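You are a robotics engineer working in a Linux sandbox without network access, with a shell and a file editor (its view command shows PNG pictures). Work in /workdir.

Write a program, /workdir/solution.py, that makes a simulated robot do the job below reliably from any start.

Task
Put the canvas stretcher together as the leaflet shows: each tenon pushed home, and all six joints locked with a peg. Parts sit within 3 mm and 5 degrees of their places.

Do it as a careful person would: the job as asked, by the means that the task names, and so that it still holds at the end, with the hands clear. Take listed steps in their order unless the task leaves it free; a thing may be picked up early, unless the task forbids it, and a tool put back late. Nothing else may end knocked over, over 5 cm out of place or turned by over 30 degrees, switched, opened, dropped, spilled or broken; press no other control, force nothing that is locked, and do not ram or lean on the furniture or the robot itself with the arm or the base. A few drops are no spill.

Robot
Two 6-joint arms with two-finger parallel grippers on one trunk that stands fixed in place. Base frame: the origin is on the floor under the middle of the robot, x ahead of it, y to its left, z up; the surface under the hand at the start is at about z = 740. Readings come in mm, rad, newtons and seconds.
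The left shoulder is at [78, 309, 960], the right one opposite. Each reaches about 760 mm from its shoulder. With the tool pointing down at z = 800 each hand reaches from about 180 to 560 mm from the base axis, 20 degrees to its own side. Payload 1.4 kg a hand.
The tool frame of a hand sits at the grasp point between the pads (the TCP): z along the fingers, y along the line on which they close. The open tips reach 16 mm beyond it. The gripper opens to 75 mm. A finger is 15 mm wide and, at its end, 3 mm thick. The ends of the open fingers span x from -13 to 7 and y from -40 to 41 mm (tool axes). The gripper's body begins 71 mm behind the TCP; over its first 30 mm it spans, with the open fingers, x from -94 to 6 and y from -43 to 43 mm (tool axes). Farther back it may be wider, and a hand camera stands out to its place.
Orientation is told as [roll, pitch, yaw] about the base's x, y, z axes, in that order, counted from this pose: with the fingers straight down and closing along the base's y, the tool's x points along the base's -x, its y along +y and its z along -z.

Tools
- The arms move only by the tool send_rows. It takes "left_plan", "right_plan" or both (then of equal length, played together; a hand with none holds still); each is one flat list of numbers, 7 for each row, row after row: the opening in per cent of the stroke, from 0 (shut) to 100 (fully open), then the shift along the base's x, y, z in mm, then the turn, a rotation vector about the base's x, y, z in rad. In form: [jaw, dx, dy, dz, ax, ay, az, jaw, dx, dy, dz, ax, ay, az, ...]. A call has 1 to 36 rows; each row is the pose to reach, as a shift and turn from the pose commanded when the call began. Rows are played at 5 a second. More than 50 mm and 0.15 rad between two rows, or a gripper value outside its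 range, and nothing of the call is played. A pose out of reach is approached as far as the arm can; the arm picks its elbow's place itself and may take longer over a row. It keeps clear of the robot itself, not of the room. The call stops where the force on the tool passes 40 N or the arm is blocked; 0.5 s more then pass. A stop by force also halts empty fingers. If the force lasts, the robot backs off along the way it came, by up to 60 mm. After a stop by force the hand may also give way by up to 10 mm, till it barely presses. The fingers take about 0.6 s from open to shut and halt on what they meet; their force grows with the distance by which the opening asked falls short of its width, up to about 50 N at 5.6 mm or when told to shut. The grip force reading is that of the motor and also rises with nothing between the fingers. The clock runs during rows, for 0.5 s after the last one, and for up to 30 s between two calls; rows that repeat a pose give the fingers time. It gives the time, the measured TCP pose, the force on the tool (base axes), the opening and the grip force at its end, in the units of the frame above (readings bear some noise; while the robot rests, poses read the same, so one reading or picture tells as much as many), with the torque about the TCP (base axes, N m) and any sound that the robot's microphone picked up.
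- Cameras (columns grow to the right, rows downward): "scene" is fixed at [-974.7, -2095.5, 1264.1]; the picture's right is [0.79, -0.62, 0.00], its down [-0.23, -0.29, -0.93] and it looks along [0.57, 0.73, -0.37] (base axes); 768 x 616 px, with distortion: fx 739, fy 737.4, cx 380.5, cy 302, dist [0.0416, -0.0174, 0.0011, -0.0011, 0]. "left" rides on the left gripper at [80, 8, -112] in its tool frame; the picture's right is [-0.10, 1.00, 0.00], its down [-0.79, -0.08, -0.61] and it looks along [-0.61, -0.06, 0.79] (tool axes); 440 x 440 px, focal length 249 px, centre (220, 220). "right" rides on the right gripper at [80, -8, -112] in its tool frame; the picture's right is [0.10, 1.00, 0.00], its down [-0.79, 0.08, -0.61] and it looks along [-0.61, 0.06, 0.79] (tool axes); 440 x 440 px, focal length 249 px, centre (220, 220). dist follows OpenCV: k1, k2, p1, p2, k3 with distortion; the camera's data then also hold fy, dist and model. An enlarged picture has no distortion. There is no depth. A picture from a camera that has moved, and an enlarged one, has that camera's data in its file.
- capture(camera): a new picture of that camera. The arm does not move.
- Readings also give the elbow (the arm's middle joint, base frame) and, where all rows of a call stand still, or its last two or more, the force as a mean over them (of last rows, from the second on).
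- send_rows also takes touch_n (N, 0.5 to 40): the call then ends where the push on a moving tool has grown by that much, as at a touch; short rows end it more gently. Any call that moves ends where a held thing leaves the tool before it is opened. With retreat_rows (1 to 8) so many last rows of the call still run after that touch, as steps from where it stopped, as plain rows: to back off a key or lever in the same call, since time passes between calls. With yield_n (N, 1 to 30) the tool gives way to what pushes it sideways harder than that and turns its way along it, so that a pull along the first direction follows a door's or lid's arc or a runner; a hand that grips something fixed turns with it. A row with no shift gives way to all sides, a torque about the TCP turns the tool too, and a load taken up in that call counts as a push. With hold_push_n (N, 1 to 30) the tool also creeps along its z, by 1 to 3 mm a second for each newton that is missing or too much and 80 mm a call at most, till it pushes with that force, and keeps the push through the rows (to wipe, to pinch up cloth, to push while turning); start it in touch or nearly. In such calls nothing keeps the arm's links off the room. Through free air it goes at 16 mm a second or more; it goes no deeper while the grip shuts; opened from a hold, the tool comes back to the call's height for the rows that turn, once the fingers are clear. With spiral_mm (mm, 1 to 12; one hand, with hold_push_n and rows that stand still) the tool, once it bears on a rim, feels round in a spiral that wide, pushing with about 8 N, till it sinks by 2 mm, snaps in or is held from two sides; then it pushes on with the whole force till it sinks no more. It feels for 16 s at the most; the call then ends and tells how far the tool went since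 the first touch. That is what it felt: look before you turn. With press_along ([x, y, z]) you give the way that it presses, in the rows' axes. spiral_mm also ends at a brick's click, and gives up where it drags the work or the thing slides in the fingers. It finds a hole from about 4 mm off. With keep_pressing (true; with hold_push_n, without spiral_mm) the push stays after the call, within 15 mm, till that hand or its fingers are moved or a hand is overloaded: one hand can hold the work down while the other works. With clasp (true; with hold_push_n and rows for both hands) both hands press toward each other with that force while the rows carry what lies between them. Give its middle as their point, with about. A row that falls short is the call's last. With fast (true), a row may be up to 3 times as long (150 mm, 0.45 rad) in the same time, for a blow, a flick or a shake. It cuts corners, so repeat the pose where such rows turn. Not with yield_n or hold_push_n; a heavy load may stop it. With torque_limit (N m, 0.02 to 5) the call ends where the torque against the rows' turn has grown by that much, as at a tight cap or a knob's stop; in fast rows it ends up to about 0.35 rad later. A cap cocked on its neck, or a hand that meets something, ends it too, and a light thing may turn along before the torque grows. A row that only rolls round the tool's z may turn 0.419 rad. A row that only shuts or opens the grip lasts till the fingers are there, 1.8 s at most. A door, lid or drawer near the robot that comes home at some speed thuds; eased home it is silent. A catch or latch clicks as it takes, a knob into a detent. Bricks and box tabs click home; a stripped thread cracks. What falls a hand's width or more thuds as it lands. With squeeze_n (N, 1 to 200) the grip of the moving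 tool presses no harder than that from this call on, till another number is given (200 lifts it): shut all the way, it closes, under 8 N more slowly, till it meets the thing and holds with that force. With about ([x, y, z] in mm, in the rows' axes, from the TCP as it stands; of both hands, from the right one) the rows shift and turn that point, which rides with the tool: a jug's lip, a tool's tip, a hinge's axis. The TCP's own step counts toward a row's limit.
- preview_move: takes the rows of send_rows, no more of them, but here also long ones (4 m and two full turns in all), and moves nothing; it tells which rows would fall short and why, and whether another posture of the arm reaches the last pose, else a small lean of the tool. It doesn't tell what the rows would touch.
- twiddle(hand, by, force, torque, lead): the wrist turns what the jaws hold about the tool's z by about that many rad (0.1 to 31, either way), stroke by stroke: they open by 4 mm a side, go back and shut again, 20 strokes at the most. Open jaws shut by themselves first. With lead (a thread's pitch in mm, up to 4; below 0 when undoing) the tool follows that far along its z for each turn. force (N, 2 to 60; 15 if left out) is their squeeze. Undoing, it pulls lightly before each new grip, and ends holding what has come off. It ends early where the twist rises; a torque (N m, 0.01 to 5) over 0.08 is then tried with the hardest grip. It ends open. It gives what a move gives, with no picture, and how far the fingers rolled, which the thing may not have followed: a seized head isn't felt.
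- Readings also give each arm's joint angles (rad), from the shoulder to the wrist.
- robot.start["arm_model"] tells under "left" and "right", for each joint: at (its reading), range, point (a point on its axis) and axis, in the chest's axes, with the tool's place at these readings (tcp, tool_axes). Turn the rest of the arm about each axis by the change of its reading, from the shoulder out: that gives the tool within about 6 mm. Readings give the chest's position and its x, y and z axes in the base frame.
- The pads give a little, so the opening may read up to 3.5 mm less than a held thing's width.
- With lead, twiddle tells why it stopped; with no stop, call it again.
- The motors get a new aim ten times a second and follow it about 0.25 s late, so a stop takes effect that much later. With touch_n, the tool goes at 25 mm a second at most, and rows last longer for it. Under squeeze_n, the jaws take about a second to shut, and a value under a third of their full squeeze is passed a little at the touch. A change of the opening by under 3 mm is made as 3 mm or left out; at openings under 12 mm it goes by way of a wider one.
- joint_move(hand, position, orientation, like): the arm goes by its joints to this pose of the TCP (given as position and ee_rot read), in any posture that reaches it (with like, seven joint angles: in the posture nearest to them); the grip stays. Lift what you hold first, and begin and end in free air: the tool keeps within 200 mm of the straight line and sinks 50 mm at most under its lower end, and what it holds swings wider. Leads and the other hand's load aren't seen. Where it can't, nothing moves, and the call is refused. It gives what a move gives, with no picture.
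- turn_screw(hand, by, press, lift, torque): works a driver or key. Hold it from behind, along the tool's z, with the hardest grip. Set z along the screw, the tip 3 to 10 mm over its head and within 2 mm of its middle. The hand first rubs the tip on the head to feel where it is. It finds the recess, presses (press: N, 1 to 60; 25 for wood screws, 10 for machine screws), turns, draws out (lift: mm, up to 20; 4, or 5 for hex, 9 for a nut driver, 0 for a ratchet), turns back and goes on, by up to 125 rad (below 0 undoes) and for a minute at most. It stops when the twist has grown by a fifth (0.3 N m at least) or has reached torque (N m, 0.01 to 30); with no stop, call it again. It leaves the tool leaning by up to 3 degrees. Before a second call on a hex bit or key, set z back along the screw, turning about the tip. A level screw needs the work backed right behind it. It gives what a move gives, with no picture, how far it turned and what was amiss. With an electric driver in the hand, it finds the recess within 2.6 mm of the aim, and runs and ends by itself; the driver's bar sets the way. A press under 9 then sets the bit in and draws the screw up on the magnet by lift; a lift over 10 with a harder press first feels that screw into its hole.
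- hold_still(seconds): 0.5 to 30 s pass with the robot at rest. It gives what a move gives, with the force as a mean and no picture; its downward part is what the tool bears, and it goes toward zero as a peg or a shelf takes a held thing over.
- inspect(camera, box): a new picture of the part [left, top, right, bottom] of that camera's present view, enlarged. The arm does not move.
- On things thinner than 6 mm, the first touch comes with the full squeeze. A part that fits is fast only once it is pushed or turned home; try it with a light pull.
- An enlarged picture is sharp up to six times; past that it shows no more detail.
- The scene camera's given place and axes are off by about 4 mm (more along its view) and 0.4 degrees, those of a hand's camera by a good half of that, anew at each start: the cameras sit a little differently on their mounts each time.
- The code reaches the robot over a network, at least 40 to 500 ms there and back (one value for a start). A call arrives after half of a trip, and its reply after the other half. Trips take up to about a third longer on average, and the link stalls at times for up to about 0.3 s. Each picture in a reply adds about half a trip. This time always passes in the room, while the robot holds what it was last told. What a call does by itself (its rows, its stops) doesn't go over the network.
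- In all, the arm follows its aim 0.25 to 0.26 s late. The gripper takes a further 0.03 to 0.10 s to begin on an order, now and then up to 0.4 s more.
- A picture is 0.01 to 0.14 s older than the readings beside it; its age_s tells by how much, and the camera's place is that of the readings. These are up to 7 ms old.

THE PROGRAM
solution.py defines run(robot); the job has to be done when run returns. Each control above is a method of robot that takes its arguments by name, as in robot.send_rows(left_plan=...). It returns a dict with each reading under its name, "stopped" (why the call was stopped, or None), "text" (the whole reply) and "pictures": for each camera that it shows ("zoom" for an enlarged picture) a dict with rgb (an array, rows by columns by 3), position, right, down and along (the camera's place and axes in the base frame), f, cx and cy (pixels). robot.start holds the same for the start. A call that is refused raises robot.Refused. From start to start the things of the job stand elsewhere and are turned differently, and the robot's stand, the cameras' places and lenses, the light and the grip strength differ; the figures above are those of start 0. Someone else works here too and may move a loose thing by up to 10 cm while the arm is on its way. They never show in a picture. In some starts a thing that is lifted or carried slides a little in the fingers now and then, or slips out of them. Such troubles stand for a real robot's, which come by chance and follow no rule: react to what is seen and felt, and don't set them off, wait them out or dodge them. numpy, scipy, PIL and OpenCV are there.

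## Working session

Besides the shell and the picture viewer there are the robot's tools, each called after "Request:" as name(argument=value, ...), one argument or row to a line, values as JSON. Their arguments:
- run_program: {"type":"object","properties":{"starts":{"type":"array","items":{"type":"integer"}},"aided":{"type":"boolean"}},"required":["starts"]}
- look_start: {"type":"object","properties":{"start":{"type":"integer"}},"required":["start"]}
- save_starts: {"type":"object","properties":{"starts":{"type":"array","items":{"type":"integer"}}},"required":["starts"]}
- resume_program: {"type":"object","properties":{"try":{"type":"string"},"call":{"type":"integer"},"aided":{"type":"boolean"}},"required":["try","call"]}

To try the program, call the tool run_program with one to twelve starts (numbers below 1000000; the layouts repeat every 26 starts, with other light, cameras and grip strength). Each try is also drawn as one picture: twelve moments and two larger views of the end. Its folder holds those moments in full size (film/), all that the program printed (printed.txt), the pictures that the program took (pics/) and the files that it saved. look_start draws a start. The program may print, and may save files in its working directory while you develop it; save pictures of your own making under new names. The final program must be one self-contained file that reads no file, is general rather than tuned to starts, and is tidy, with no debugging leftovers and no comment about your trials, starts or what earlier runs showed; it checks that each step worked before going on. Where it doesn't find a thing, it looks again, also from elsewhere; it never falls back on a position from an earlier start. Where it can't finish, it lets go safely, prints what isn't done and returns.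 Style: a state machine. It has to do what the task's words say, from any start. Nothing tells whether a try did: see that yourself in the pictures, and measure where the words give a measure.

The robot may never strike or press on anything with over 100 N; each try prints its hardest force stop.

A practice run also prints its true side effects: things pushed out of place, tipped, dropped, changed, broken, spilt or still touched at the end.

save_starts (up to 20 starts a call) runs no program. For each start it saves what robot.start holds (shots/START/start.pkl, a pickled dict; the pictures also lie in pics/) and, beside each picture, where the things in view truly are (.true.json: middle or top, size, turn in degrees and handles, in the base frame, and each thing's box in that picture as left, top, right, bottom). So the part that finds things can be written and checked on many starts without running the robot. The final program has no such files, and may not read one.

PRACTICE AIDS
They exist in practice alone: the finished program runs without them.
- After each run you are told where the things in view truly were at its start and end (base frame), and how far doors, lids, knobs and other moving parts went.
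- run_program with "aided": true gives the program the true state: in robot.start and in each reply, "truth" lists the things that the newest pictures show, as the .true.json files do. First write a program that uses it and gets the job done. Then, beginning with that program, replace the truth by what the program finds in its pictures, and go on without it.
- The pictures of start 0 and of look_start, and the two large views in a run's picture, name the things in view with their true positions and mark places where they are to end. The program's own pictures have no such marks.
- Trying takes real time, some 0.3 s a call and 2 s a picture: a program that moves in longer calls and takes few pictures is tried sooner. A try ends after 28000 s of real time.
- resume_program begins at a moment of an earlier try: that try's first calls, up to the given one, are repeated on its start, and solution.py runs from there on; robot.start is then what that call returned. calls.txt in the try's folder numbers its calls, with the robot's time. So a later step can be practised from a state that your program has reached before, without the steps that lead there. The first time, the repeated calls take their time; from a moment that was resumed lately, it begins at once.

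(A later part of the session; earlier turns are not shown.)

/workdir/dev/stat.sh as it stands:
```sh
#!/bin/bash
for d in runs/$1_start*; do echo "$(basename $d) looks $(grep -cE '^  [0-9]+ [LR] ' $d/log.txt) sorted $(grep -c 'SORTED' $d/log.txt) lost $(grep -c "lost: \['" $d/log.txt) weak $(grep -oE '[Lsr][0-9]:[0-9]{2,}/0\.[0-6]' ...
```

Request:
run_program(
  starts=[20013,20056,6234,20038,20048,20051,20049,34319,31007,41004,42109,43214],
)

```text
start 20013: the program ran to its end; ended at 1577 s after 645 calls; force stops 0; side effects: none; picture: runs/047_start20013/film.png
truly, at the start (base frame, mm): long stretcher bar middle [453.0, 65.0, 761.0], turned -91.0 degrees; long stretcher bar middle [572.0, 318.0, 761.0], turned 179.0 degrees; short stretcher bar middle [563.0, -162.0, 761.0], turned -91.0 degrees; short stretcher bar middle [562.0, -247.0, 761.0], turned -91.0 degrees; narrow cross brace middle [574.0, 408.0, 761.0], turned -91.0 degrees; locking peg middle [435.0, -324.0, 768.0], turned -91.0 degrees; locking peg middle [485.0, -325.0, 768.0], turned -91.0 degrees; locking peg middle [535.0, -326.0, 768.0], turned -91.0 degrees; locking peg middle [585.0, -327.0, 768.0], turned -91.0 degrees; locking peg middle [635.0, -328.0, 768.0], turned -91.0 degrees; locking peg middle [685.0, -329.0, 768.0], turned -91.0 degrees; stretcher work board middle [568.0, 63.0, 755.0], turned -91.0 degrees
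truly, at the end (base frame, mm): long stretcher bar middle [640.0, -5.0, 761.0], turned 90.0 degrees; long stretcher bar middle [439.0, -7.0, 761.0], turned -90.0 degrees; short stretcher bar middle [538.0, -136.0, 761.0], turned -90.0 degrees; short stretcher bar middle [540.0, 124.0, 761.0], turned 90.0 degrees; narrow cross brace middle [539.0, -6.0, 761.0], turned 90.0 degrees; locking peg middle [636.0, -135.0, 768.0], turned 123.0 degrees; locking peg middle [637.0, -6.0, 768.0], turned 101.0 degrees; locking peg middle [440.0, -137.0, 768.0], turned -91.0 degrees; locking peg middle [638.0, 124.0, 768.0], turned 82.0 degrees; stretcher work board middle [568.0, 63.0, 755.0], turned -91.0 degrees
645 Done: all six joints are closed and locked.

start 20056: the program ran to its end; ended at 1523 s after 658 calls; force stops 0; side effects: none; picture: runs/047_start20056/film.png
truly, at the start (base frame, mm): long stretcher bar middle [452.0, 47.0, 761.0], turned -91.0 degrees; long stretcher bar middle [570.0, 301.0, 761.0], turned 179.0 degrees; short stretcher bar middle [564.0, -179.0, 761.0], turned -91.0 degrees; short stretcher bar middle [563.0, -264.0, 761.0], turned -91.0 degrees; narrow cross brace middle [571.0, 391.0, 761.0], turned -91.0 degrees; locking peg middle [537.0, -344.0, 768.0], turned -91.0 degrees; locking peg middle [587.0, -345.0, 768.0], turned -91.0 degrees; locking peg middle [637.0, -345.0, 768.0], turned -91.0 degrees; locking peg middle [687.0, -346.0, 768.0], turned -91.0 degrees
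truly, at the end (base frame, mm): long stretcher bar middle [644.0, -7.0, 761.0], turned 89.0 degrees; long stretcher bar middle [443.0, -6.0, 761.0], turned -91.0 degrees; short stretcher bar middle [541.0, -137.0, 761.0], turned -90.0 degrees; short stretcher bar middle [545.0, 123.0, 761.0], turned 90.0 degrees; narrow cross brace middle [543.0, -7.0, 761.0], turned 90.0 degrees; locking peg middle [639.0, -137.0, 768.0], turned 123.0 degrees; locking peg middle [641.0, -7.0, 768.0], turned 100.0 degrees; locking peg middle [442.0, -136.0, 768.0], turned -91.0 degrees; locking peg middle [643.0, 122.0, 768.0], turned 78.0 degrees; stretcher work board middle [567.0, 46.0, 755.0], turned -91.0 degrees
658 Done: all six joints are closed and locked.

start 6234: the program ran to its end; ended at 1329 s after 628 calls; force stops 0; side effects: none; picture: runs/047_start6234/film.png
truly, at the start (base frame, mm): long stretcher bar middle [443.0, 48.0, 761.0], turned -92.0 degrees; long stretcher bar middle [565.0, 300.0, 761.0], turned 178.0 degrees; short stretcher bar middle [551.0, -180.0, 761.0], turned -92.0 degrees; short stretcher bar middle [548.0, -265.0, 761.0], turned -92.0 degrees; narrow cross brace middle [568.0, 390.0, 761.0], turned -92.0 degrees; locking peg middle [421.0, -341.0, 768.0], turned -92.0 degrees; locking peg middle [471.0, -343.0, 768.0], turned -92.0 degrees; locking peg middle [521.0, -344.0, 768.0], turned -92.0 degrees; locking peg middle [571.0, -346.0, 768.0], turned -92.0 degrees; locking peg middle [621.0, -347.0, 768.0], turned -92.0 degrees; locking peg middle [671.0, -349.0, 768.0], turned -92.0 degrees
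truly, at the end (base frame, mm): long stretcher bar middle [630.0, 1.0, 761.0], turned 89.0 degrees; long stretcher bar middle [429.0, 2.0, 761.0], turned -91.0 degrees; short stretcher bar middle [528.0, -128.0, 761.0], turned -90.0 degrees; short stretcher bar middle [531.0, 132.0, 761.0], turned 90.0 degrees; narrow cross brace middle [530.0, 2.0, 761.0], turned 90.0 degrees; locking peg middle [626.0, -129.0, 768.0], turned 100.0 degrees; locking peg middle [433.0, 132.0, 768.0], turned -64.0 degrees; locking peg middle [628.0, 1.0, 768.0], turned 78.0 degrees; locking peg middle [431.0, 2.0, 768.0], turned -93.0 degrees; locking peg middle [430.0, -128.0, 768.0], turned -92.0 degrees; locking peg middle [629.0, 131.0, 768.0], turned 79.0 degrees
628 Done: all six joints are closed and locked.

start 20038: the program ran to its end; ended at 1313 s after 658 calls; force stops 0; side effects: none; picture: runs/047_start20038/film.png
truly, at the start (base frame, mm): long stretcher bar middle [449.0, 89.0, 761.0], turned -92.0 degrees; long stretcher bar middle [574.0, 339.0, 761.0], turned 178.0 degrees; short stretcher bar middle [554.0, -141.0, 761.0], turned -92.0 degrees; short stretcher bar middle [550.0, -226.0, 761.0], turned -92.0 degrees; narrow cross brace middle [578.0, 429.0, 761.0], turned -92.0 degrees; locking peg middle [422.0, -300.0, 768.0], turned -92.0 degrees; locking peg middle [522.0, -304.0, 768.0], turned -92.0 degrees; locking peg middle [572.0, -307.0, 768.0], turned -92.0 degrees
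truly, at the end (base frame, mm): long stretcher bar middle [631.0, -18.0, 761.0], turned 88.0 degrees; long stretcher bar middle [430.0, -15.0, 761.0], turned -92.0 degrees; short stretcher bar middle [526.0, -147.0, 761.0], turned -91.0 degrees; short stretcher bar middle [534.0, 113.0, 761.0], turned 89.0 degrees; narrow cross brace middle [530.0, -17.0, 761.0], turned 89.0 degrees; locking peg middle [624.0, -148.0, 768.0], turned 122.0 degrees; locking peg middle [628.0, -18.0, 768.0], turned 99.0 degrees; locking peg middle [428.0, -146.0, 768.0], turned -95.0 degrees; locking peg middle [632.0, 112.0, 768.0], turned 78.0 degrees; stretcher work board middle [563.0, 84.0, 755.0], turned -92.0 degrees
658 Done: all six joints are closed and locked.

start 20048: the program ran to its end; ended at 1228 s after 635 calls; force stops 0; side effects: none; picture: runs/047_start20048/film.png
truly, at the start (base frame, mm): long stretcher bar middle [449.0, 45.0, 761.0], turned -91.0 degrees; long stretcher bar middle [568.0, 298.0, 761.0], turned 179.0 degrees; short stretcher bar middle [561.0, -182.0, 761.0], turned -91.0 degrees; short stretcher bar middle [559.0, -267.0, 761.0], turned -91.0 degrees; narrow cross brace middle [569.0, 388.0, 761.0], turned -91.0 degrees; locking peg middle [433.0, -345.0, 768.0], turned -91.0 degrees; locking peg middle [483.0, -345.0, 768.0], turned -91.0 degrees; locking peg middle [533.0, -346.0, 768.0], turned -91.0 degrees; locking peg middle [583.0, -347.0, 768.0], turned -91.0 degrees; locking peg middle [633.0, -348.0, 768.0], turned -91.0 degrees; locking peg middle [683.0, -348.0, 768.0], turned -91.0 degrees
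truly, at the end (base frame, mm): long stretcher bar middle [627.0, -2.0, 761.0], turned 89.0 degrees; long stretcher bar middle [426.0, -2.0, 761.0], turned -91.0 degrees; short stretcher bar middle [524.0, -132.0, 761.0], turned -90.0 degrees; short stretcher bar middle [529.0, 128.0, 761.0], turned 90.0 degrees; narrow cross brace middle [527.0, -2.0, 761.0], turned 90.0 degrees; locking peg middle [623.0, -132.0, 768.0], turned 100.0 degrees; locking peg middle [625.0, -2.0, 768.0], turned 78.0 degrees; locking peg middle [627.0, 128.0, 768.0], turned 91.0 degrees
635 Done: all six joints are closed and locked.

start 20051: the program ran to its end; ended at 1202 s after 649 calls; force stops 0; side effects: none; picture: runs/047_start20051/film.png
truly, at the start (base frame, mm): long stretcher bar middle [445.0, 88.0, 761.0], turned -92.0 degrees; long stretcher bar middle [569.0, 339.0, 761.0], turned 178.0 degrees; short stretcher bar middle [551.0, -141.0, 761.0], turned -92.0 degrees; short stretcher bar middle [548.0, -226.0, 761.0], turned -92.0 degrees; narrow cross brace middle [572.0, 429.0, 761.0], turned -92.0 degrees; locking peg middle [670.0, -310.0, 768.0], turned -92.0 degrees
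truly, at the end (base frame, mm): long stretcher bar middle [629.0, -4.0, 761.0], turned 88.0 degrees; long stretcher bar middle [429.0, -1.0, 761.0], turned -92.0 degrees; short stretcher bar middle [525.0, -132.0, 761.0], turned -91.0 degrees; short stretcher bar middle [533.0, 127.0, 761.0], turned 89.0 degrees; narrow cross brace middle [529.0, -3.0, 761.0], turned 89.0 degrees; locking peg middle [623.0, -134.0, 768.0], turned 99.0 degrees; locking peg middle [627.0, -4.0, 768.0], turned 99.0 degrees; locking peg middle [631.0, 126.0, 768.0], turned 77.0 degrees; stretcher work board middle [559.0, 84.0, 755.0], turned -92.0 degrees
649 Done: all six joints are closed and locked.

start 20049: the program ran to its end; ended at 1213 s after 653 calls; force stops 0; side effects: none; picture: runs/047_start20049/film.png
truly, at the start (base frame, mm): long stretcher bar middle [440.0, 63.0, 761.0], turned -91.0 degrees; long stretcher bar middle [559.0, 316.0, 761.0], turned 179.0 degrees; short stretcher bar middle [551.0, -164.0, 761.0], turned -91.0 degrees; short stretcher bar middle [549.0, -249.0, 761.0], turned -91.0 degrees; narrow cross brace middle [561.0, 406.0, 761.0], turned -91.0 degrees; locking peg middle [673.0, -331.0, 768.0], turned -91.0 degrees
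truly, at the end (base frame, mm): long stretcher bar middle [626.0, -5.0, 761.0], turned 89.0 degrees; long stretcher bar middle [425.0, -5.0, 761.0], turned -91.0 degrees; short stretcher bar middle [524.0, -135.0, 761.0], turned -90.0 degrees; short stretcher bar middle [527.0, 125.0, 761.0], turned 90.0 degrees; narrow cross brace middle [526.0, -5.0, 761.0], turned 90.0 degrees; locking peg middle [623.0, -135.0, 768.0], turned 123.0 degrees; locking peg middle [624.0, -5.0, 768.0], turned 56.0 degrees; locking peg middle [426.0, -135.0, 768.0], turned -91.0 degrees; locking peg middle [625.0, 125.0, 768.0], turned 81.0 degrees; stretcher work board middle [555.0, 61.0, 755.0], turned -91.0 degrees
19 Setback: the short bar is not where it was
192 Setback: stopped in row 4 (left hand): the held thing left the tool; the comman
653 Done: all six joints are closed and locked.

start 34319: the program ran to its end; ended at 1353 s after 624 calls; force stops 0; side effects: none; picture: runs/047_start34319/film.png
truly, at the start (base frame, mm): long stretcher bar middle [450.0, 60.0, 761.0], turned -90.0 degrees; long stretcher bar middle [565.0, 315.0, 761.0], turned 180.0 degrees; short stretcher bar middle [565.0, -165.0, 761.0], turned -90.0 degrees; short stretcher bar middle [565.0, -250.0, 761.0], turned -90.0 degrees; narrow cross brace middle [565.0, 405.0, 761.0], turned -90.0 degrees; locking peg middle [440.0, -330.0, 768.0], turned -90.0 degrees; locking peg middle [490.0, -330.0, 768.0], turned -90.0 degrees; locking peg middle [540.0, -330.0, 768.0], turned -90.0 degrees; locking peg middle [590.0, -330.0, 768.0], turned -90.0 degrees; locking peg middle [640.0, -330.0, 768.0], turned -90.0 degrees; locking peg middle [690.0, -330.0, 768.0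], turned -90.0 degrees
truly, at the end (base frame, mm): long stretcher bar middle [636.0, -10.0, 761.0], turned 87.0 degrees; long stretcher bar middle [435.0, -4.0, 761.0], turned -92.0 degrees; short stretcher bar middle [530.0, -136.0, 761.0], turned -92.0 degrees; short stretcher bar middle [541.0, 123.0, 761.0], turned 88.0 degrees; narrow cross brace middle [536.0, -7.0, 761.0], turned 88.0 degrees; locking peg middle [628.0, -139.0, 768.0], turned 121.0 degrees; locking peg middle [443.0, 126.0, 768.0], turned -60.0 degrees; locking peg middle [634.0, -10.0, 768.0], turned 99.0 degrees; locking peg middle [438.0, -4.0, 768.0], turned -90.0 degrees; locking peg middle [432.0, -133.0, 768.0], turned -90.0 degrees; locking peg middle [640.0, 120.0, 768.0], turned 99.0 degrees; stretcher work board middle [565.0, 60.0, 755.0], turned -90.0 degrees
624 Done: all six joints are closed and locked.

start 31007: the program ran to its end; ended at 1118 s after 542 calls; force stops 0; side effects: none; picture: runs/047_start31007/film.png
truly, at the start (base frame, mm): long stretcher bar middle [450.0, 40.0, 761.0], turned -92.0 degrees; long stretcher bar middle [573.0, 291.0, 761.0], turned 178.0 degrees; short stretcher bar middle [558.0, -189.0, 761.0], turned -92.0 degrees; short stretcher bar middle [555.0, -274.0, 761.0], turned -92.0 degrees; narrow cross brace middle [576.0, 381.0, 761.0], turned -92.0 degrees; locking peg middle [428.0, -350.0, 768.0], turned -92.0 degrees; locking peg middle [478.0, -351.0, 768.0], turned -92.0 degrees; locking peg middle [528.0, -353.0, 768.0], turned -92.0 degrees; locking peg middle [578.0, -355.0, 768.0], turned -92.0 degrees; locking peg middle [628.0, -356.0, 768.0], turned -92.0 degrees; locking peg middle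 [677.0, -358.0, 768.0], turned -92.0 degrees
truly, at the end (base frame, mm): long stretcher bar middle [633.0, -39.0, 761.0], turned 77.0 degrees; long stretcher bar middle [414.0, 6.0, 761.0], turned -100.0 degrees; short stretcher bar middle [504.0, -145.0, 761.0], turned -102.0 degrees; short stretcher bar middle [565.0, 109.0, 761.0], turned 77.0 degrees; narrow cross brace middle [534.0, -18.0, 761.0], turned 78.0 degrees; locking peg middle [601.0, -165.0, 768.0], turned 111.0 degrees; locking peg middle [477.0, -351.0, 768.0], turned -92.0 degrees; locking peg middle [630.0, -39.0, 768.0], turned 88.0 degrees; locking peg middle [577.0, -355.0, 768.0], turned -92.0 degrees; locking peg middle [627.0, -356.0, 768.0], turned -92.0 degrees; locking peg middle [660.0, 87.0, 768.0], turned 70.0 degrees
56 Setback: the short bar is not where it was
540 Setback: min() iterable argument is empty
540 Setback: min() iterable argument is empty
540 Setback: min() iterable argument is empty
540 Setback: min() iterable argument is empty
540 Setback: min() iterable argument is empty
540 Setback: min() iterable argument is empty
540 Setback: min() iterable argument is empty
540 Setback: min() iterable argument is empty
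540 Setback: min() iterable argument is empty
540 Setback: min() iterable argument is empty
542 Not done: 3 joints have no peg pressed home, and 3 of them are not kno

start 41004: the program ran to its end; ended at 1319 s after 682 calls; force stops 0; side effects: none; picture: runs/047_start41004/film.png
truly, at the start (base frame, mm): long stretcher bar middle [449.0, 45.0, 761.0], turned -91.0 degrees; long stretcher bar middle [568.0, 298.0, 761.0], turned 179.0 degrees; short stretcher bar middle [561.0, -182.0, 761.0], turned -91.0 degrees; short stretcher bar middle [559.0, -267.0, 761.0], turned -91.0 degrees; narrow cross brace middle [569.0, 388.0, 761.0], turned -91.0 degrees; locking peg middle [433.0, -345.0, 768.0], turned -91.0 degrees; locking peg middle [483.0, -345.0, 768.0], turned -91.0 degrees; locking peg middle [533.0, -346.0, 768.0], turned -91.0 degrees; locking peg middle [583.0, -347.0, 768.0], turned -91.0 degrees; locking peg middle [633.0, -348.0, 768.0], turned -91.0 degrees; locking peg middle [683.0, -348.0, 768.0], turned -91.0 degrees
truly, at the end (base frame, mm): long stretcher bar middle [637.0, 5.0, 761.0], turned 90.0 degrees; long stretcher bar middle [436.0, 0.0, 761.0], turned -90.0 degrees; short stretcher bar middle [537.0, -127.0, 761.0], turned -88.0 degrees; short stretcher bar middle [535.0, 133.0, 761.0], turned 92.0 degrees; narrow cross brace middle [537.0, 3.0, 761.0], turned 92.0 degrees; locking peg middle [636.0, -125.0, 768.0], turned 102.0 degrees; locking peg middle [437.0, 130.0, 768.0], turned -77.0 degrees; locking peg middle [635.0, 5.0, 768.0], turned 101.0 degrees; locking peg middle [438.0, 0.0, 768.0], turned -93.0 degrees; locking peg middle [439.0, -130.0, 768.0], turned -91.0 degrees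; locking peg middle [634.0, 135.0, 768.0], turned 80.0 degrees
16 Setback: the long bar is not where it was
682 Done: all six joints are closed and locked.

start 42109: the program ran to its end; ended at 1195 s after 631 calls; force stops 0; side effects: none; picture: runs/047_start42109/film.png
truly, at the start (base frame, mm): long stretcher bar middle [450.0, 40.0, 761.0], turned -92.0 degrees; long stretcher bar middle [573.0, 291.0, 761.0], turned 178.0 degrees; short stretcher bar middle [558.0, -189.0, 761.0], turned -92.0 degrees; short stretcher bar middle [555.0, -274.0, 761.0], turned -92.0 degrees; narrow cross brace middle [576.0, 381.0, 761.0], turned -92.0 degrees; locking peg middle [478.0, -351.0, 768.0], turned -92.0 degrees; locking peg middle [528.0, -353.0, 768.0], turned -92.0 degrees; locking peg middle [578.0, -355.0, 768.0], turned -92.0 degrees; locking peg middle [628.0, -356.0, 768.0], turned -92.0 degrees; locking peg middle [677.0, -358.0, 768.0], turned -92.0 degrees
truly, at the end (base frame, mm): long stretcher bar middle [632.0, -4.0, 761.0], turned 87.0 degrees; long stretcher bar middle [431.0, 2.0, 761.0], turned -93.0 degrees; short stretcher bar middle [526.0, -131.0, 761.0], turned -92.0 degrees; short stretcher bar middle [537.0, 129.0, 761.0], turned 88.0 degrees; narrow cross brace middle [532.0, -1.0, 761.0], turned 88.0 degrees; locking peg middle [624.0, -133.0, 768.0], turned 121.0 degrees; locking peg middle [630.0, -4.0, 768.0], turned 76.0 degrees; locking peg middle [428.0, -128.0, 768.0], turned -92.0 degrees; locking peg middle [636.0, 126.0, 768.0], turned 81.0 degrees
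631 Done: all six joints are closed and locked.

start 43214: the program ran to its end; ended at 1350 s after 650 calls; force stops 0; side effects: none; picture: runs/047_start43214/film.png
truly, at the start (base frame, mm): long stretcher bar middle [449.0, 45.0, 761.0], turned -91.0 degrees; long stretcher bar middle [568.0, 298.0, 761.0], turned 179.0 degrees; short stretcher bar middle [561.0, -182.0, 761.0], turned -91.0 degrees; short stretcher bar middle [559.0, -267.0, 761.0], turned -91.0 degrees; narrow cross brace middle [569.0, 388.0, 761.0], turned -91.0 degrees; locking peg middle [433.0, -345.0, 768.0], turned -91.0 degrees; locking peg middle [483.0, -345.0, 768.0], turned -91.0 degrees; locking peg middle [533.0, -346.0, 768.0], turned -91.0 degrees; locking peg middle [583.0, -347.0, 768.0], turned -91.0 degrees; locking peg middle [633.0, -348.0, 768.0], turned -91.0 degrees; locking peg middle [683.0, -348.0, 768.0], turned -91.0 degrees
truly, at the end (base frame, mm): long stretcher bar middle [637.0, -4.0, 761.0], turned 88.0 degrees; long stretcher bar middle [436.0, -2.0, 761.0], turned -91.0 degrees; short stretcher bar middle [533.0, -133.0, 761.0], turned -90.0 degrees; short stretcher bar middle [539.0, 127.0, 761.0], turned 90.0 degrees; narrow cross brace middle [536.0, -3.0, 761.0], turned 90.0 degrees; locking peg middle [631.0, -133.0, 768.0], turned 122.0 degrees; locking peg middle [634.0, -4.0, 768.0], turned 78.0 degrees; locking peg middle [434.0, -132.0, 768.0], turned -92.0 degrees; locking peg middle [638.0, 126.0, 768.0], turned 87.0 degrees
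443 Setback: left hand out of reach, approached as far as the arm can: row 5 (row 5
650 Done: all six joints are closed and locked.
```

```bash
cd /workdir && dev/stat.sh 047 | cut -c10-80; n=$(grep -n "fit br5.*L2" runs/047_start31007/log.txt | head -1 | cut -d: -f1); sed -n "$n,\$p" runs/047_start31007/log.txt | sed -E 's/ \| -?0\.0 -?0\.0//g; s/ 761\.0//g; s/<[a-z_<]*//; s/\([0-9]+\/[0-9.]+\)//g' | cut -c1-170 | head -62; echo; grep -B7 -A4 "Setback" runs/047_start43214/log.txt | cut -c1-260
```

```text
20013 looks 290 sorted 2 lost 0 weak 0 servo 1 setbacks 0 Done: all si
20038 looks 296 sorted 5 lost 5 weak 7 servo 3 setbacks 0 Done: all si
20048 looks 283 sorted 0 lost 0 weak 7 servo 1 setbacks 0 Done: all si
20049 looks 292 sorted 2 lost 1 weak 3 servo 2 setbacks 2 Done: all si
20051 looks 294 sorted 4 lost 0 weak 2 servo 2 setbacks 0 Done: all si
20056 looks 298 sorted 9 lost 0 weak 3 servo 4 setbacks 0 Done: all si
31007 looks 240 sorted 3 lost 1 weak 8 servo 2 setbacks 11 Not done: 3 
34319 looks 280 sorted 2 lost 0 weak 4 servo 4 setbacks 0 Done: all si
41004 looks 308 sorted 3 lost 1 weak 1 servo 2 setbacks 1 Done: all si
42109 looks 282 sorted 0 lost 0 weak 9 servo 2 setbacks 0 Done: all si
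43214 looks 288 sorted 3 lost 0 weak 5 servo 2 setbacks 1 Done: all si
6234 looks 279 sorted 1 lost 0 weak 5 servo 2 setbacks 0 Done: all si
== call 480 t 986 fit br5[575.6 -6.3 -1.7] L2[431.4 -2.6 -91.9] 1
     take br5 right [-55.0 0.0 10.5 | 180.0 28.0 180.0]
  211 R take br5:99/0.99
  212 R take bd0:9/0.57 br5:98/0.99
  213 R take bd0:8/0.62 br5:82/0.99
  214 R take bd0:8/0.62 br5:56/1.00
     gap 27.6 in hand [-54.7 -1.0 12.9 | -179.9 28.1 -179.6]
  215 L holding_down L2:74/1.00
  216 L holding_down L2:78/1.00
  217 L watch L2:69/1.00 br5:64/0.98 rel [-1.2 144.0 0.1 | -0.1 -0.1 89.8] F [ 0.9 -1.  15.6]
  218 R watch bd0:8/0.68 L2:95/0.93 br5:56/0.99 rel [-0.9 144.3 -0.1 | -0.1 -0.1 89.7] F [ 0.2 -0.6 -0.1]
  219 L watch L2:69/1.00 br5:67/0.99 rel [-0.1 138.3 0.1 | 0.0 0.1 90.0] F [-0.2 -0.1 16.9]
  220 R watch bd0:8/0.69 L2:92/0.99 br5:54/0.99 rel [0.2 138.3 0.0 | 0.0 0.1 90.2] F [ 0.  -0.8  0.3]
  221 L watch L2:63/0.99 br5:66/0.95 rel [-2.3 130.1 0.6 | 0.5 -0.2 90.0] F [-0.9  0.  16. ]
  222 R watch bd0:8/0.57 L2:111/1.00 br5:45/1.00 rel [-1.2 130.8 -0.0 | 0.4 -0.2 90.4] F [7.7 3.9 0.5]
  223 L watch L2:64/0.98 br5:60/0.97 rel [0.2 134.6 -0.9 | -0.1 0.1 90.2] F [-0.9 -0.1 16.5]
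  224 R watch bd0:8/0.54 L2:92/1.00 br5:48/1.00 rel [-1.6 133.8 -0.5 | -0.1 0.0 90.2] F [-1.6 -0.9  0.5]
  225 L watch L2:64/0.99 br5:62/0.98 rel [0.9 136.8 -0.7 | 0.0 0.2 90.4] F [-0.7 -0.2 16.6]
  226 R watch bd0:8/0.53 L2:91/1.00 br5:51/1.00 rel [-0.4 136.5 -0.4 | 0.0 0.1 90.6] F [-6.5 -3.1  0.7]
  227 L watch L2:64/0.99 br5:62/0.99 rel [-0.7 136.6 -0.4 | 0.2 0.0 90.5] F [-0.9  0.7 14.5]
  228 R watch bd0:8/0.60 L2:91/1.00 br5:52/1.00 rel [-1.1 136.5 -0.3 | 0.2 -0.0 90.5] F [-2.9 -0.9  1.3]
        servo failed [ 1.43 -1.97 -0.33] [-0.24  0.04 -0.5 ] sag [ 2.8  -1.47 -0.98]
  229 L watch L2:62/0.99 s3:85/0.89 br5:65/0.96 rel [-0.8 125.1 0.7 | 0.5 -0.1 89.2] F [-0.2  1.  16.1]
  230 R watch bd0:8/0.64 L2:135/0.96 br5:33/1.00 rel [1.2 126.2 -0.2 | 0.5 -0.1 89.4] F [ 6.   3.8 -0.2]
   SORTED OUT, lost: []
  231 L watch bd0:39/0.67 L2:59/0.93 s3:83/0.63 br5:58/0.90 rel [3.0 116.6 0.4 | 0.2 -0.5 88.1] F [ 0.5  0.  16.2]
  232 R watch bd0:9/0.57 L2:151/0.89 br5:20/1.00 rel [3.6 120.3 0.0 | 0.1 -0.0 88.1] F [5.2 2.  0.6]
  233 L watch bd0:35/0.74 L2:54/0.99 s3:80/0.64 br5:53/0.92 p6:8/0.46 rel [2.7 116.8 0.3 | 0.5 -0.7 88.9] F [-0.9 -0.5 16.5]
  234 R watch bd0:20/0.78 L2:147/0.87 br5:18/0.49 rel [3.1 118.8 0.1 | 0.4 -0.2 88.7] F [ 2.7 -2.2  0. ]
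  235 L watch bd0:39/0.69 L2:52/0.98 s3:78/0.67 br5:49/0.98 p8:10/0.47 rel [3.5 114.3 0.6 | 0.5 -0.6 88.3] F [-0.9  0.2 16.5]
  236 R watch bd0:8/0.35 L2:143/0.83 br5:19/0.73 rel [3.3 116.4 0.1 | 0.4 -0.4 88.9] F [ 6.5  1.3 -0.8]
  237 L watch bd0:41/0.75 L2:51/0.98 s3:72/0.66 br5:44/0.95 p8:12/0.36 rel [3.8 111.6 0.4 | 0.3 -0.9 88.8] F [-0.2 -0.1 16.4]
  238 R watch bd0:10/0.33 L2:153/0.80 br5:18/0.40 rel [3.2 113.5 0.1 | 0.2 -0.6 89.3] F [ 7.3 -0.2  1. ]
== call 536 t 1100 check_seam L2[411.1 -0.1 -99.8] 1
  239 R measure_seam L2:181/0.87 br5:57/0.97 rel [4.2 121.4 -0.0 87.6] F [-3.5 -2.8  0.6]
  240 R measure_seam L2:104/0.91 br5:83/0.99 rel [4.3 121.4 -0.0 87.6] F [-3.5 -2.8  0.6]
     seam 1.9 believed 21.4
== call 540 t 1108 choose L1[627.7 -47.5 76.5] gaps 0.1 0.4 -0.3 pegs -0.0 0.0 0.0 L2[410.8 -0.6 -100.0] gaps - 21.4 13.8 pegs - - -
Setback: min() iterable argument is empty
== call 540 t 1108 recover
== call 540 t 1108 choose L1[627.7 -47.5 76.5] gaps 0.0 0.0 0.0 pegs 0.0 0.0 0.0 L2[410.8 -0.6 -100.0] gaps - 21.9 14.0 pegs - - -
Setback: min() iterable argument is empty
== call 540 t 1108 recover
== call 540 t 1108 choose L1[627.7 -47.5 76.5] gaps 0.0 0.0 0.0 pegs 0.0 0.0 0.0 L2[410.8 -0.6 -100.0] gaps - 21.9 14.0 pegs - - -
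Setback: min() iterable argument is empty
== call 540 t 1108 recover
== call 540 t 1108 choose L1[627.7 -47.5 76.5] gaps 0.0 0.0 0.0 pegs 0.0 0.0 0.0 L2[410.8 -0.6 -100.0] gaps - 21.9 14.0 pegs - - -
Setback: min() iterable argument is empty
== call 540 t 1108 recover
== call 540 t 1108 choose L1[627.7 -47.5 76.5] gaps 0.0 0.0 0.0 pegs 0.0 0.0 0.0 L2[410.8 -0.6 -100.0] gaps - 21.9 14.0 pegs - - -
Setback: min() iterable argument is empty
== call 540 t 1108 recover
== call 540 t 1108 choose L1[627.7 -47.5 76.5] gaps 0.0 0.0 0.0 pegs 0.0 0.0 0.0 L2[410.8 -0.6 -100.0] gaps - 21.9 14.0 pegs - - -
Setback: min() iterable argument is empty
== call 540 t 1108 recover
== call 540 t 1108 choose L1[627.7 -47.5 76.5] gaps 0.0 0.0 0.0 pegs 0.0 0.0 0.0 L2[410.8 -0.6 -100.0] gaps - 21.9 14.0 pegs - - -
Setback: min() iterable argument is empty
== call 540 t 1108 recover
== call 540 t 1108 choose L1[627.7 -47.5 76.5] gaps 0.0 0.0 0.0 pegs 0.0 0.0 0.0 L2[410.8 -0.6 -100.0] gaps - 21.9 14.0 pegs - - -
Setback: min() iterable argument is empty
== call 540 t 1108 recover
== call 540 t 1108 choose L1[627.7 -47.5 76.5] gaps 0.0 0.0 0.0 pegs 0.0 0.0 0.0 L2[410.8 -0.6 -100.0] gaps - 21.9 14.0 pegs - - -

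  189 L take<carry<move L2:102/1.00(14/1.0)
  190 L take L2:110/1.00(14/1.0)
  191 L take L2:112/1.00(15/1.0)
  192 L take<carry<move L2:85/0.97(15/1.0)
     gap 39.4 in hand [-14.0 -0.6 11.1 | 179.7 22.1 179.8]
  193 L check_hold<_c<carry<move L2:75/1.00(15/1.0)
   TEXT ['left hand out of reach, approached as far as the arm can: row 5 (row 5: joint 6 at its end (1 is at the shoulder); short by 10.0 mm and 0.105 rad)']
Setback: left hand out of reach, approached as far as the arm can: row 5 (row 5: joint 6 at its end (1 is at the shoulder); short by 10.0 mm and 0.105 rad)
== call 443 t 932 recover
== call 448 t 941 choose L1[673.9 -9.1 761.0 | 0.0 -0.0 88.2] gaps 0.0 0.0 0.0 pegs 0.0 0.0 0.0
== call 448 t 941 lay L2[528.8 315.2 761.0 | 0.0 0.0 87.4] [430.0 -1.4 761.0 | -0.0 0.0 -91.8]
== call 448 t 941 move L2+0[528.8 315.2 761.0 | 0.0 0.0 87.4] left hold [-15.0 0.0 10.5 | 180.0 22.0 180.0] -> [430.0 -1.4 761.0 | -0.0 0.0 -91.8]
```

```bash
cd /workdir && ls dev && wc -l dev/p*.py && cat dev/p7_job.py
```

```text
base.py
bright.py
bright2.py
build.sh
calib.py
dbg.py
declip.py
ed.py
hooks.py
kin.py
lint.py
mont.py
off1.py
off2.py
old
ov.py
p1_geom.py
p2_vision.py
p3_world.py
p4_arm.py
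p5_plan.py
p6_skills.py
p7_job.py
pegmap.py
pegs.sh
resume.sh
seg.sh
stat.sh
sum.sh
vis0.py
x1.py
x2.py
x3.py
x4.py
x5.py
x6.py
x7.py
x8.py
xh.py
  142 dev/p1_geom.py
  334 dev/p2_vision.py
  302 dev/p3_world.py
  177 dev/p4_arm.py
  279 dev/p5_plan.py
  370 dev/p6_skills.py
  313 dev/p7_job.py
   36 dev/pegmap.py
 1953 total

# ---------------------------------------------------------------- the job

# x, y, z, yaw and tilt of the left hand, round by round; the right hand mirrors them
ROUNDS = (((430, 330, 920, 0, 0), (450, 170, 915, -10, 5), (440, 10, 900, -25, 12)),
          ((500, 260, 910, 15, 10), (510, 90, 900, -15, 20), (400, 420, 940, -20, 8)),
          ((300, 480, 930, 10, 0), (280, 260, 930, -10, 0), (300, 60, 930, -40, 0), (520, 480, 910, 10, 15)))
HOME_WITHIN = 1.3
DRAWN_UP = 2.5                      # a peg closes a gap this wide by itself
AT_WORK = 45                        # a long bar this near to the work place is in good reach of both arms
FOUND = 0.22                        # the share of its edges by which a fallen part is recognised
MAX_SETBACKS = 10                   # in a row, with no joint locked in between
MAX_STATES = 300


class Job:
    """The state machine: each state does one thing and returns the next state."""

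    def __init__(self, robot):
        self.robot, self.hands = robot, Hands(robot)
        self.world, self.kit = self.hands.world, self.hands.kit
        self.first = self.second = None         # the long bars, in the order of the leaflet
        self.seams = {}                         # the gaps measured since parts were last joined, by long bar and mortise
        self.tries = Counter()                  # by joint, peg or lost part
        self.setbacks, self.inspected = 0, False

    def run(self):
        state = self.survey
        for _ in range(MAX_STATES):
            try:
                state = state()
            except (Setback, self.robot.Refused, ValueError) as setback:
                print("Setback:", setback)
                self.setbacks += 1
                state = self.recover if self.setbacks < MAX_SETBACKS else None
            if state is None:
                break
        self.finish()

    # -------- finding things

    def lost(self):
        """The units that are lost, the one last touched first."""
        units = [unit for unit in self.kit.units() if unit[0].lost]
        return sorted(units, key=lambda unit: unit[0] not in self.hands.handled)

    def distrust(self, parts):
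        """Has the joints of these parts checked anew; a fall can shake a peg out."""
        self.kit.locks = {joint: lock for joint, lock in self.kit.locks.items() if joint[0] not in parts}
        self.seams.clear()

    def search(self, arm, not_flat=None):
        """Takes a picture and looks in it for all that is lost. Returns the edges that are left over."""
        world, kit, picture = self.world, self.kit, self.hands.look(arm)
        if kit.board.lost and world.find_flat(arm, picture, [kit.board]):
            for index, peg in enumerate(kit.pegs):
                world.pin(peg, kit.board, index)
        if kit.board.lost:
            return None
        for unit in self.lost():
            if unit[0].kind != "peg" and unit[0] is not not_flat and world.find_flat(arm, picture, unit):
                self.distrust(unit)
        left_over = StrayEdges(picture, arm.camera, world.edges.pixels[world.good])
        for spot in world.peg_spots(arm, picture):
            pegs = [peg for peg, *others in self.lost() if peg.kind == "peg"]
            if pegs:
                nearest = min(pegs, key=lambda peg: np.linalg.norm(peg.place - spot))
                world.find_peg(arm, arm.picture(spot, 3.5), nearest, spot)
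        return left_over

    def survey(self):
        """Looks all over the bench, from somewhat other places after each setback."""
        change = np.sin(self.setbacks * np.arange(1, 6)) ** 2 * (-35, 45, 0, 12, 8)
        for views in ROUNDS:
            for arm in self.hands.arms:
                self.hands.park(arm.other)
                for x, y, z, yaw, tilt in views + change:
                    arm.travel(hand_pose((x, y * arm.sign, z), yaw * arm.sign, tilt), jaw=FULL_GAP)
                    self.search(arm)
            if not self.lost():
                return self.choose
        raise Setback("not found: " + ", ".join(unit[0].kind for unit in self.lost()))

    def seek(self, unit):
        """Looks from three sides at where a unit was last; it may have fallen onto something.

        What gets lost again and again may only seem to lie flat, so every third search does without that guess."""
        part, views = unit[0], []
        self.tries[part] += 1
        change = self.tries[part] % 3 - 1
        for yaw in (0, -50, 50):
            arm = self.hands.view(part.place, np.add(OVERVIEW, (40 * change, 0, 0)), yaw + 15 * change)
            views.append(self.search(arm, part if change < 0 else None))
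            if not part.lost:
                return self.choose
        self.distrust(unit)
        joined = unit + self.kit.body(part)
        relief = Relief([other for other in self.world.parts if other.seen and other not in joined])
        for doubt in (25, 45, 70) if part.kind != "peg" else ():
            T, score = self.world.find_fallen(unit, relief, views, doubt)
            if score > FOUND:
                self.world.put(unit, T, spread(2, 1, 1.5, 1.5))
                return self.choose
        return self.survey

    # -------- choosing the step

    def choose(self):
        """Picks the first step of the leaflet that is not done."""
        kit, work_place = self.kit, self.kit.work_place()
        for unit in self.lost():
            return partial(self.seek, unit) if unit[0].seen else self.survey
        for part, *_ in kit.units():
            kit.tighten(part)
        for part, *_ in sorted(kit.units(), key=lambda unit: -unit[0].place[2]):
            if part.kind == "peg":
                if part.pose[2, 0] < -0.7:
                    return partial(self.topple, [part])
            elif distance(part.pose, part.level) > 5:
                return partial(self.topple if part.pose[2, 2] < 0.96 else self.rescue, kit.load(part))
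        self.first, self.second = sorted(kit.longs, key=lambda bar: (
            -sum(((bar, i) in kit.locks) + (kit.member_in(bar, i) is not None) for i in range(3)),
            distance(bar.pose, work_place)))
        for bar in (self.first, self.second):
            empty = [index for index in (0, 2, 1) if kit.member_in(bar, index) is None]
            unlocked = [index for index in (2, 1, 0) if (bar, index) not in kit.locks]
            if not unlocked:
                continue
            for index in unlocked:
                if index not in empty and kit.peg_in(bar, index):
                    return partial(self.check_peg, bar, index)
            if bar is self.second and len(empty) == 3:
                return self.bring_together
            if empty and distance(bar.pose, work_place) > (15 if len(empty) == 3 else AT_WORK):
                return partial(self.lay, bar, [work_place])
            if empty:
                return partial(self.bring_member, bar, empty[0])
            for joint in [(bar, index) for index in unlocked]:
                if joint not in self.seams:
                    return partial(self.check_seam, *joint)
                allowed = HOME_WITHIN + 0.4 * max(0, self.tries[joint] - 1)
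                if self.seams[joint] > min(allowed if distance(bar.pose, work_place) < AT_WORK else np.inf, DRAWN_UP):
                    return partial(self.fit, kit.member_in(*joint), *joint)
            return partial(self.lock, bar, unlocked[0])
        return None if self.inspected else self.inspect

    # -------- moving things

    def move(self, body, leg):
        self.hands.carry(body, leg)
        self.hands.set_down(leg.grip.arm, body[0], leg.goal)
        return self.choose

    def topple(self, body):
        """Sweeps across what leans or stands on edge, so that it falls flat."""
        part = body[0]
        floor = apply(part.pose, part.shape.points)[:, 2].min()
        middle = np.r_[part.place[:2], floor + 23]
        way = self.kit.elbow_room(body) if part.pose[2, 2] < 0.3 else part.pose[:3, 2] * (1, 1, 0)
        way /= np.linalg.norm(way)
        self.hands.rake(body, middle - 32 * way, middle + 35 * way, 0)
        return self.choose

    def freeing(self, body):
        """The state that draws a body away from its neighbours, if they leave the fingers no room."""
        if self.kit.costs(body, self.kit.grips(body), body[0].pose).min() < np.inf:
            return None
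        return partial(self.drag, body, self.kit.elbow_room(body))

    def drag(self, body, shift):
        """Draws a bar along by its top, a peg by the near slope of its head."""
        if body[0].kind == "peg":
            start, force = apply(body[0].pose, (7, 0, 5)) - 4 * shift / np.linalg.norm(shift), 1
        else:
            start, force = apply(body[0].pose, UP * 9), 6
        self.hands.rake(body, start, start + shift, force)
        return self.choose

    def rescue(self, body):
        """Has a body that does not lie flat on the board laid in a free place."""
        return self.freeing(body) or partial(self.move, body, self.kit.aside(body, lambda T: True))

    def clearing(self, body, goal):
        """The state that clears away what lies where a body is to go, if anything does."""
        taken = apply(goal, footprint(body))
        for part in self.kit.in_the_way(taken, body + self.kit.body(self.kit.board), 6):
            blocker = self.kit.load(part)
            tree, points = cKDTree(taken), footprint(blocker)
            return self.freeing(blocker) or partial(
                self.move, blocker, self.kit.aside(blocker, lambda T: tree.query(apply(T, points))[0].min() > 30))
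        return None

    def lay(self, part, goals):
        body = self.kit.load(part)
        goals = [T @ inverse(part.pose) @ body[0].pose for T in goals]
        return (self.clearing(body, goals[0]) or self.freeing(body)
                or partial(self.move, body, self.kit.route(body, goals)))

    # -------- the steps of the leaflet

    def bring_member(self, bar, index):
        """Has a member laid in front of its mortise."""
        kit = self.kit
        goals = [seat(bar.pose, index, STAND_OFF) @ flat(yaw=yaw) for yaw in (0, 180)]
        loose = [member for member in (kit.members[2:] if index == 1 else kit.members[:2]) if bar not in kit.body(member)]
        member = min(loose, key=lambda member: min(distance(member.pose, T, 20) for T in goals))
        if kit.gap(member, bar, index) < STAND_OFF + 15:
            return partial(self.fit, member, bar, index)
        return partial(self.lay, member, goals)

    def bring_together(self):
        """Has the half frame turned round, and the second long bar laid in front of its tenons."""
        kit, brace, bar = self.kit, self.kit.members[2], self.second
        waiting = seat(flat(), 1, STAND_OFF) @ flat(yaw=180) @ facing(brace, self.first)
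        if distance(brace.pose, kit.work_place() @ waiting) > 30:
            return partial(self.lay, brace, [kit.work_place() @ waiting])
        if kit.gap(brace, bar, 1) > STAND_OFF + 15:
            return partial(self.lay, bar, [brace.pose @ inverse(waiting)])
        return partial(self.fit, brace, bar, 1)

    def fit(self, member, bar, index):
        grip = self.kit.pushing_grip(member, bar, index)
        if grip is None:
            return partial(self.lay, bar, [self.kit.work_place()])
        self.seams.clear()
        self.hands.join(grip, member, bar, index)
        self.tries[bar, index] += 1
        return partial(self.check_seam, bar, index)

    def check_seam(self, bar, index):
        if self.kit.member_in(bar, index) is not None:
            arm = self.hands.view(bar.hole(index), CLOSE_UP, yaw_of(bar.pose) % 180 - 90)
            self.seams[bar, index] = self.hands.measure_seam(arm, bar, index)
        return self.choose

    def lock(self, bar, index):
        """Sets a peg into a joint; one that lies where it can't be picked up for that is laid elsewhere first."""
        def handy(T):
            return all(kit.costs([peg], grips, T @ flat(x, y, 0, y)).min() < 3.5 for x, y in product((-6, 6), repeat=2))

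        kit, hands, peg = self.kit, self.hands, self.kit.next_peg(index)
        grips = kit.peg_grips(peg, bar.hole(index))
        arm = hands.take_peg(peg, grips)
        if arm is not None:
            hands.lift_peg(arm, peg)
            return self.pegged(hands.insert_peg(arm, peg, bar, index), bar, index)
        hole_too_far = peg.standing or min(grip.cost for grip in grips) == np.inf
        if hole_too_far and distance(bar.pose, kit.work_place()) > AT_WORK:
            return partial(self.lay, bar, [kit.work_place()])
        if kit.body(peg) != [peg]:
            raise Setback("no arm reaches both a peg and its hole")
        if peg.standing:
            return partial(self.topple, [peg])
        return self.freeing([peg]) or partial(
            self.move, [peg], kit.aside([peg], handy, lambda T: distance(T, peg.pose, 0) > 30))

    def pegged(self, went_in, bar, index):
        if not went_in:
            self.seams[bar, index] = np.inf     # the member is to get another push
            raise Setback("a peg does not go in")
        return self.choose

    def check_peg(self, bar, index):
        peg = self.kit.peg_in(bar, index)
        height = self.hands.measure_peg(self.hands.view(bar.hole(index), CLOSE_UP), peg, bar, index)
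        if height > min(HOME_WITHIN + 0.5 * self.tries[peg], 2.6):
            return partial(self.press_peg, peg, bar, index)
        self.kit.lock(bar, index)
        self.setbacks = 0
        return self.choose

    def press_peg(self, peg, bar, index):
        self.tries[peg] += 1
        arm = self.hands.take_peg(peg, self.kit.peg_grips(peg, peg.place))
        if arm is None:
            raise Setback("a peg that stands out is out of reach")
        goal = shifted(arm.pose, bar.hole(index) - peg.place)
        return self.pegged(self.hands.drive_peg(arm, peg, bar, index, goal), bar, index)

    def inspect(self):
        """Has the pegs of the first long bar checked once more, since they have been carried about."""
        self.distrust([max(self.kit.longs, key=lambda bar: bar.place[0])])
        self.inspected = True
        return self.choose

    # -------- setbacks and the end

    def recover(self):
        """Frees both hands, the empty one first."""
        for arm in sorted(self.hands.arms, key=lambda arm: len(arm.held)):
            self.hands.free(arm)
        return self.choose

    def rest(self):
        """Takes both hands to their sides, facing the work."""
        self.recover()
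        for arm in self.hands.arms:
            self.hands.park(arm, -45 * arm.sign)

    def finish(self):
        """Takes the hands away, and tells what is left to do."""
        for _ in range(3):
            with suppress(Setback, self.robot.Refused):
                self.rest()
                break
        joints = [(bar, index) for bar in self.kit.longs for index in range(3) if (bar, index) not in self.kit.locks]
        apart = sum(self.seams.get(joint, np.inf) > HOME_WITHIN for joint in joints)
        print(f"Not done: {len(joints)} joints have no peg pressed home, and {apart} of them are not known to be closed."
              if joints else "Done: all six joints are closed and locked.")


def run(robot):
    Job(robot).run()
```

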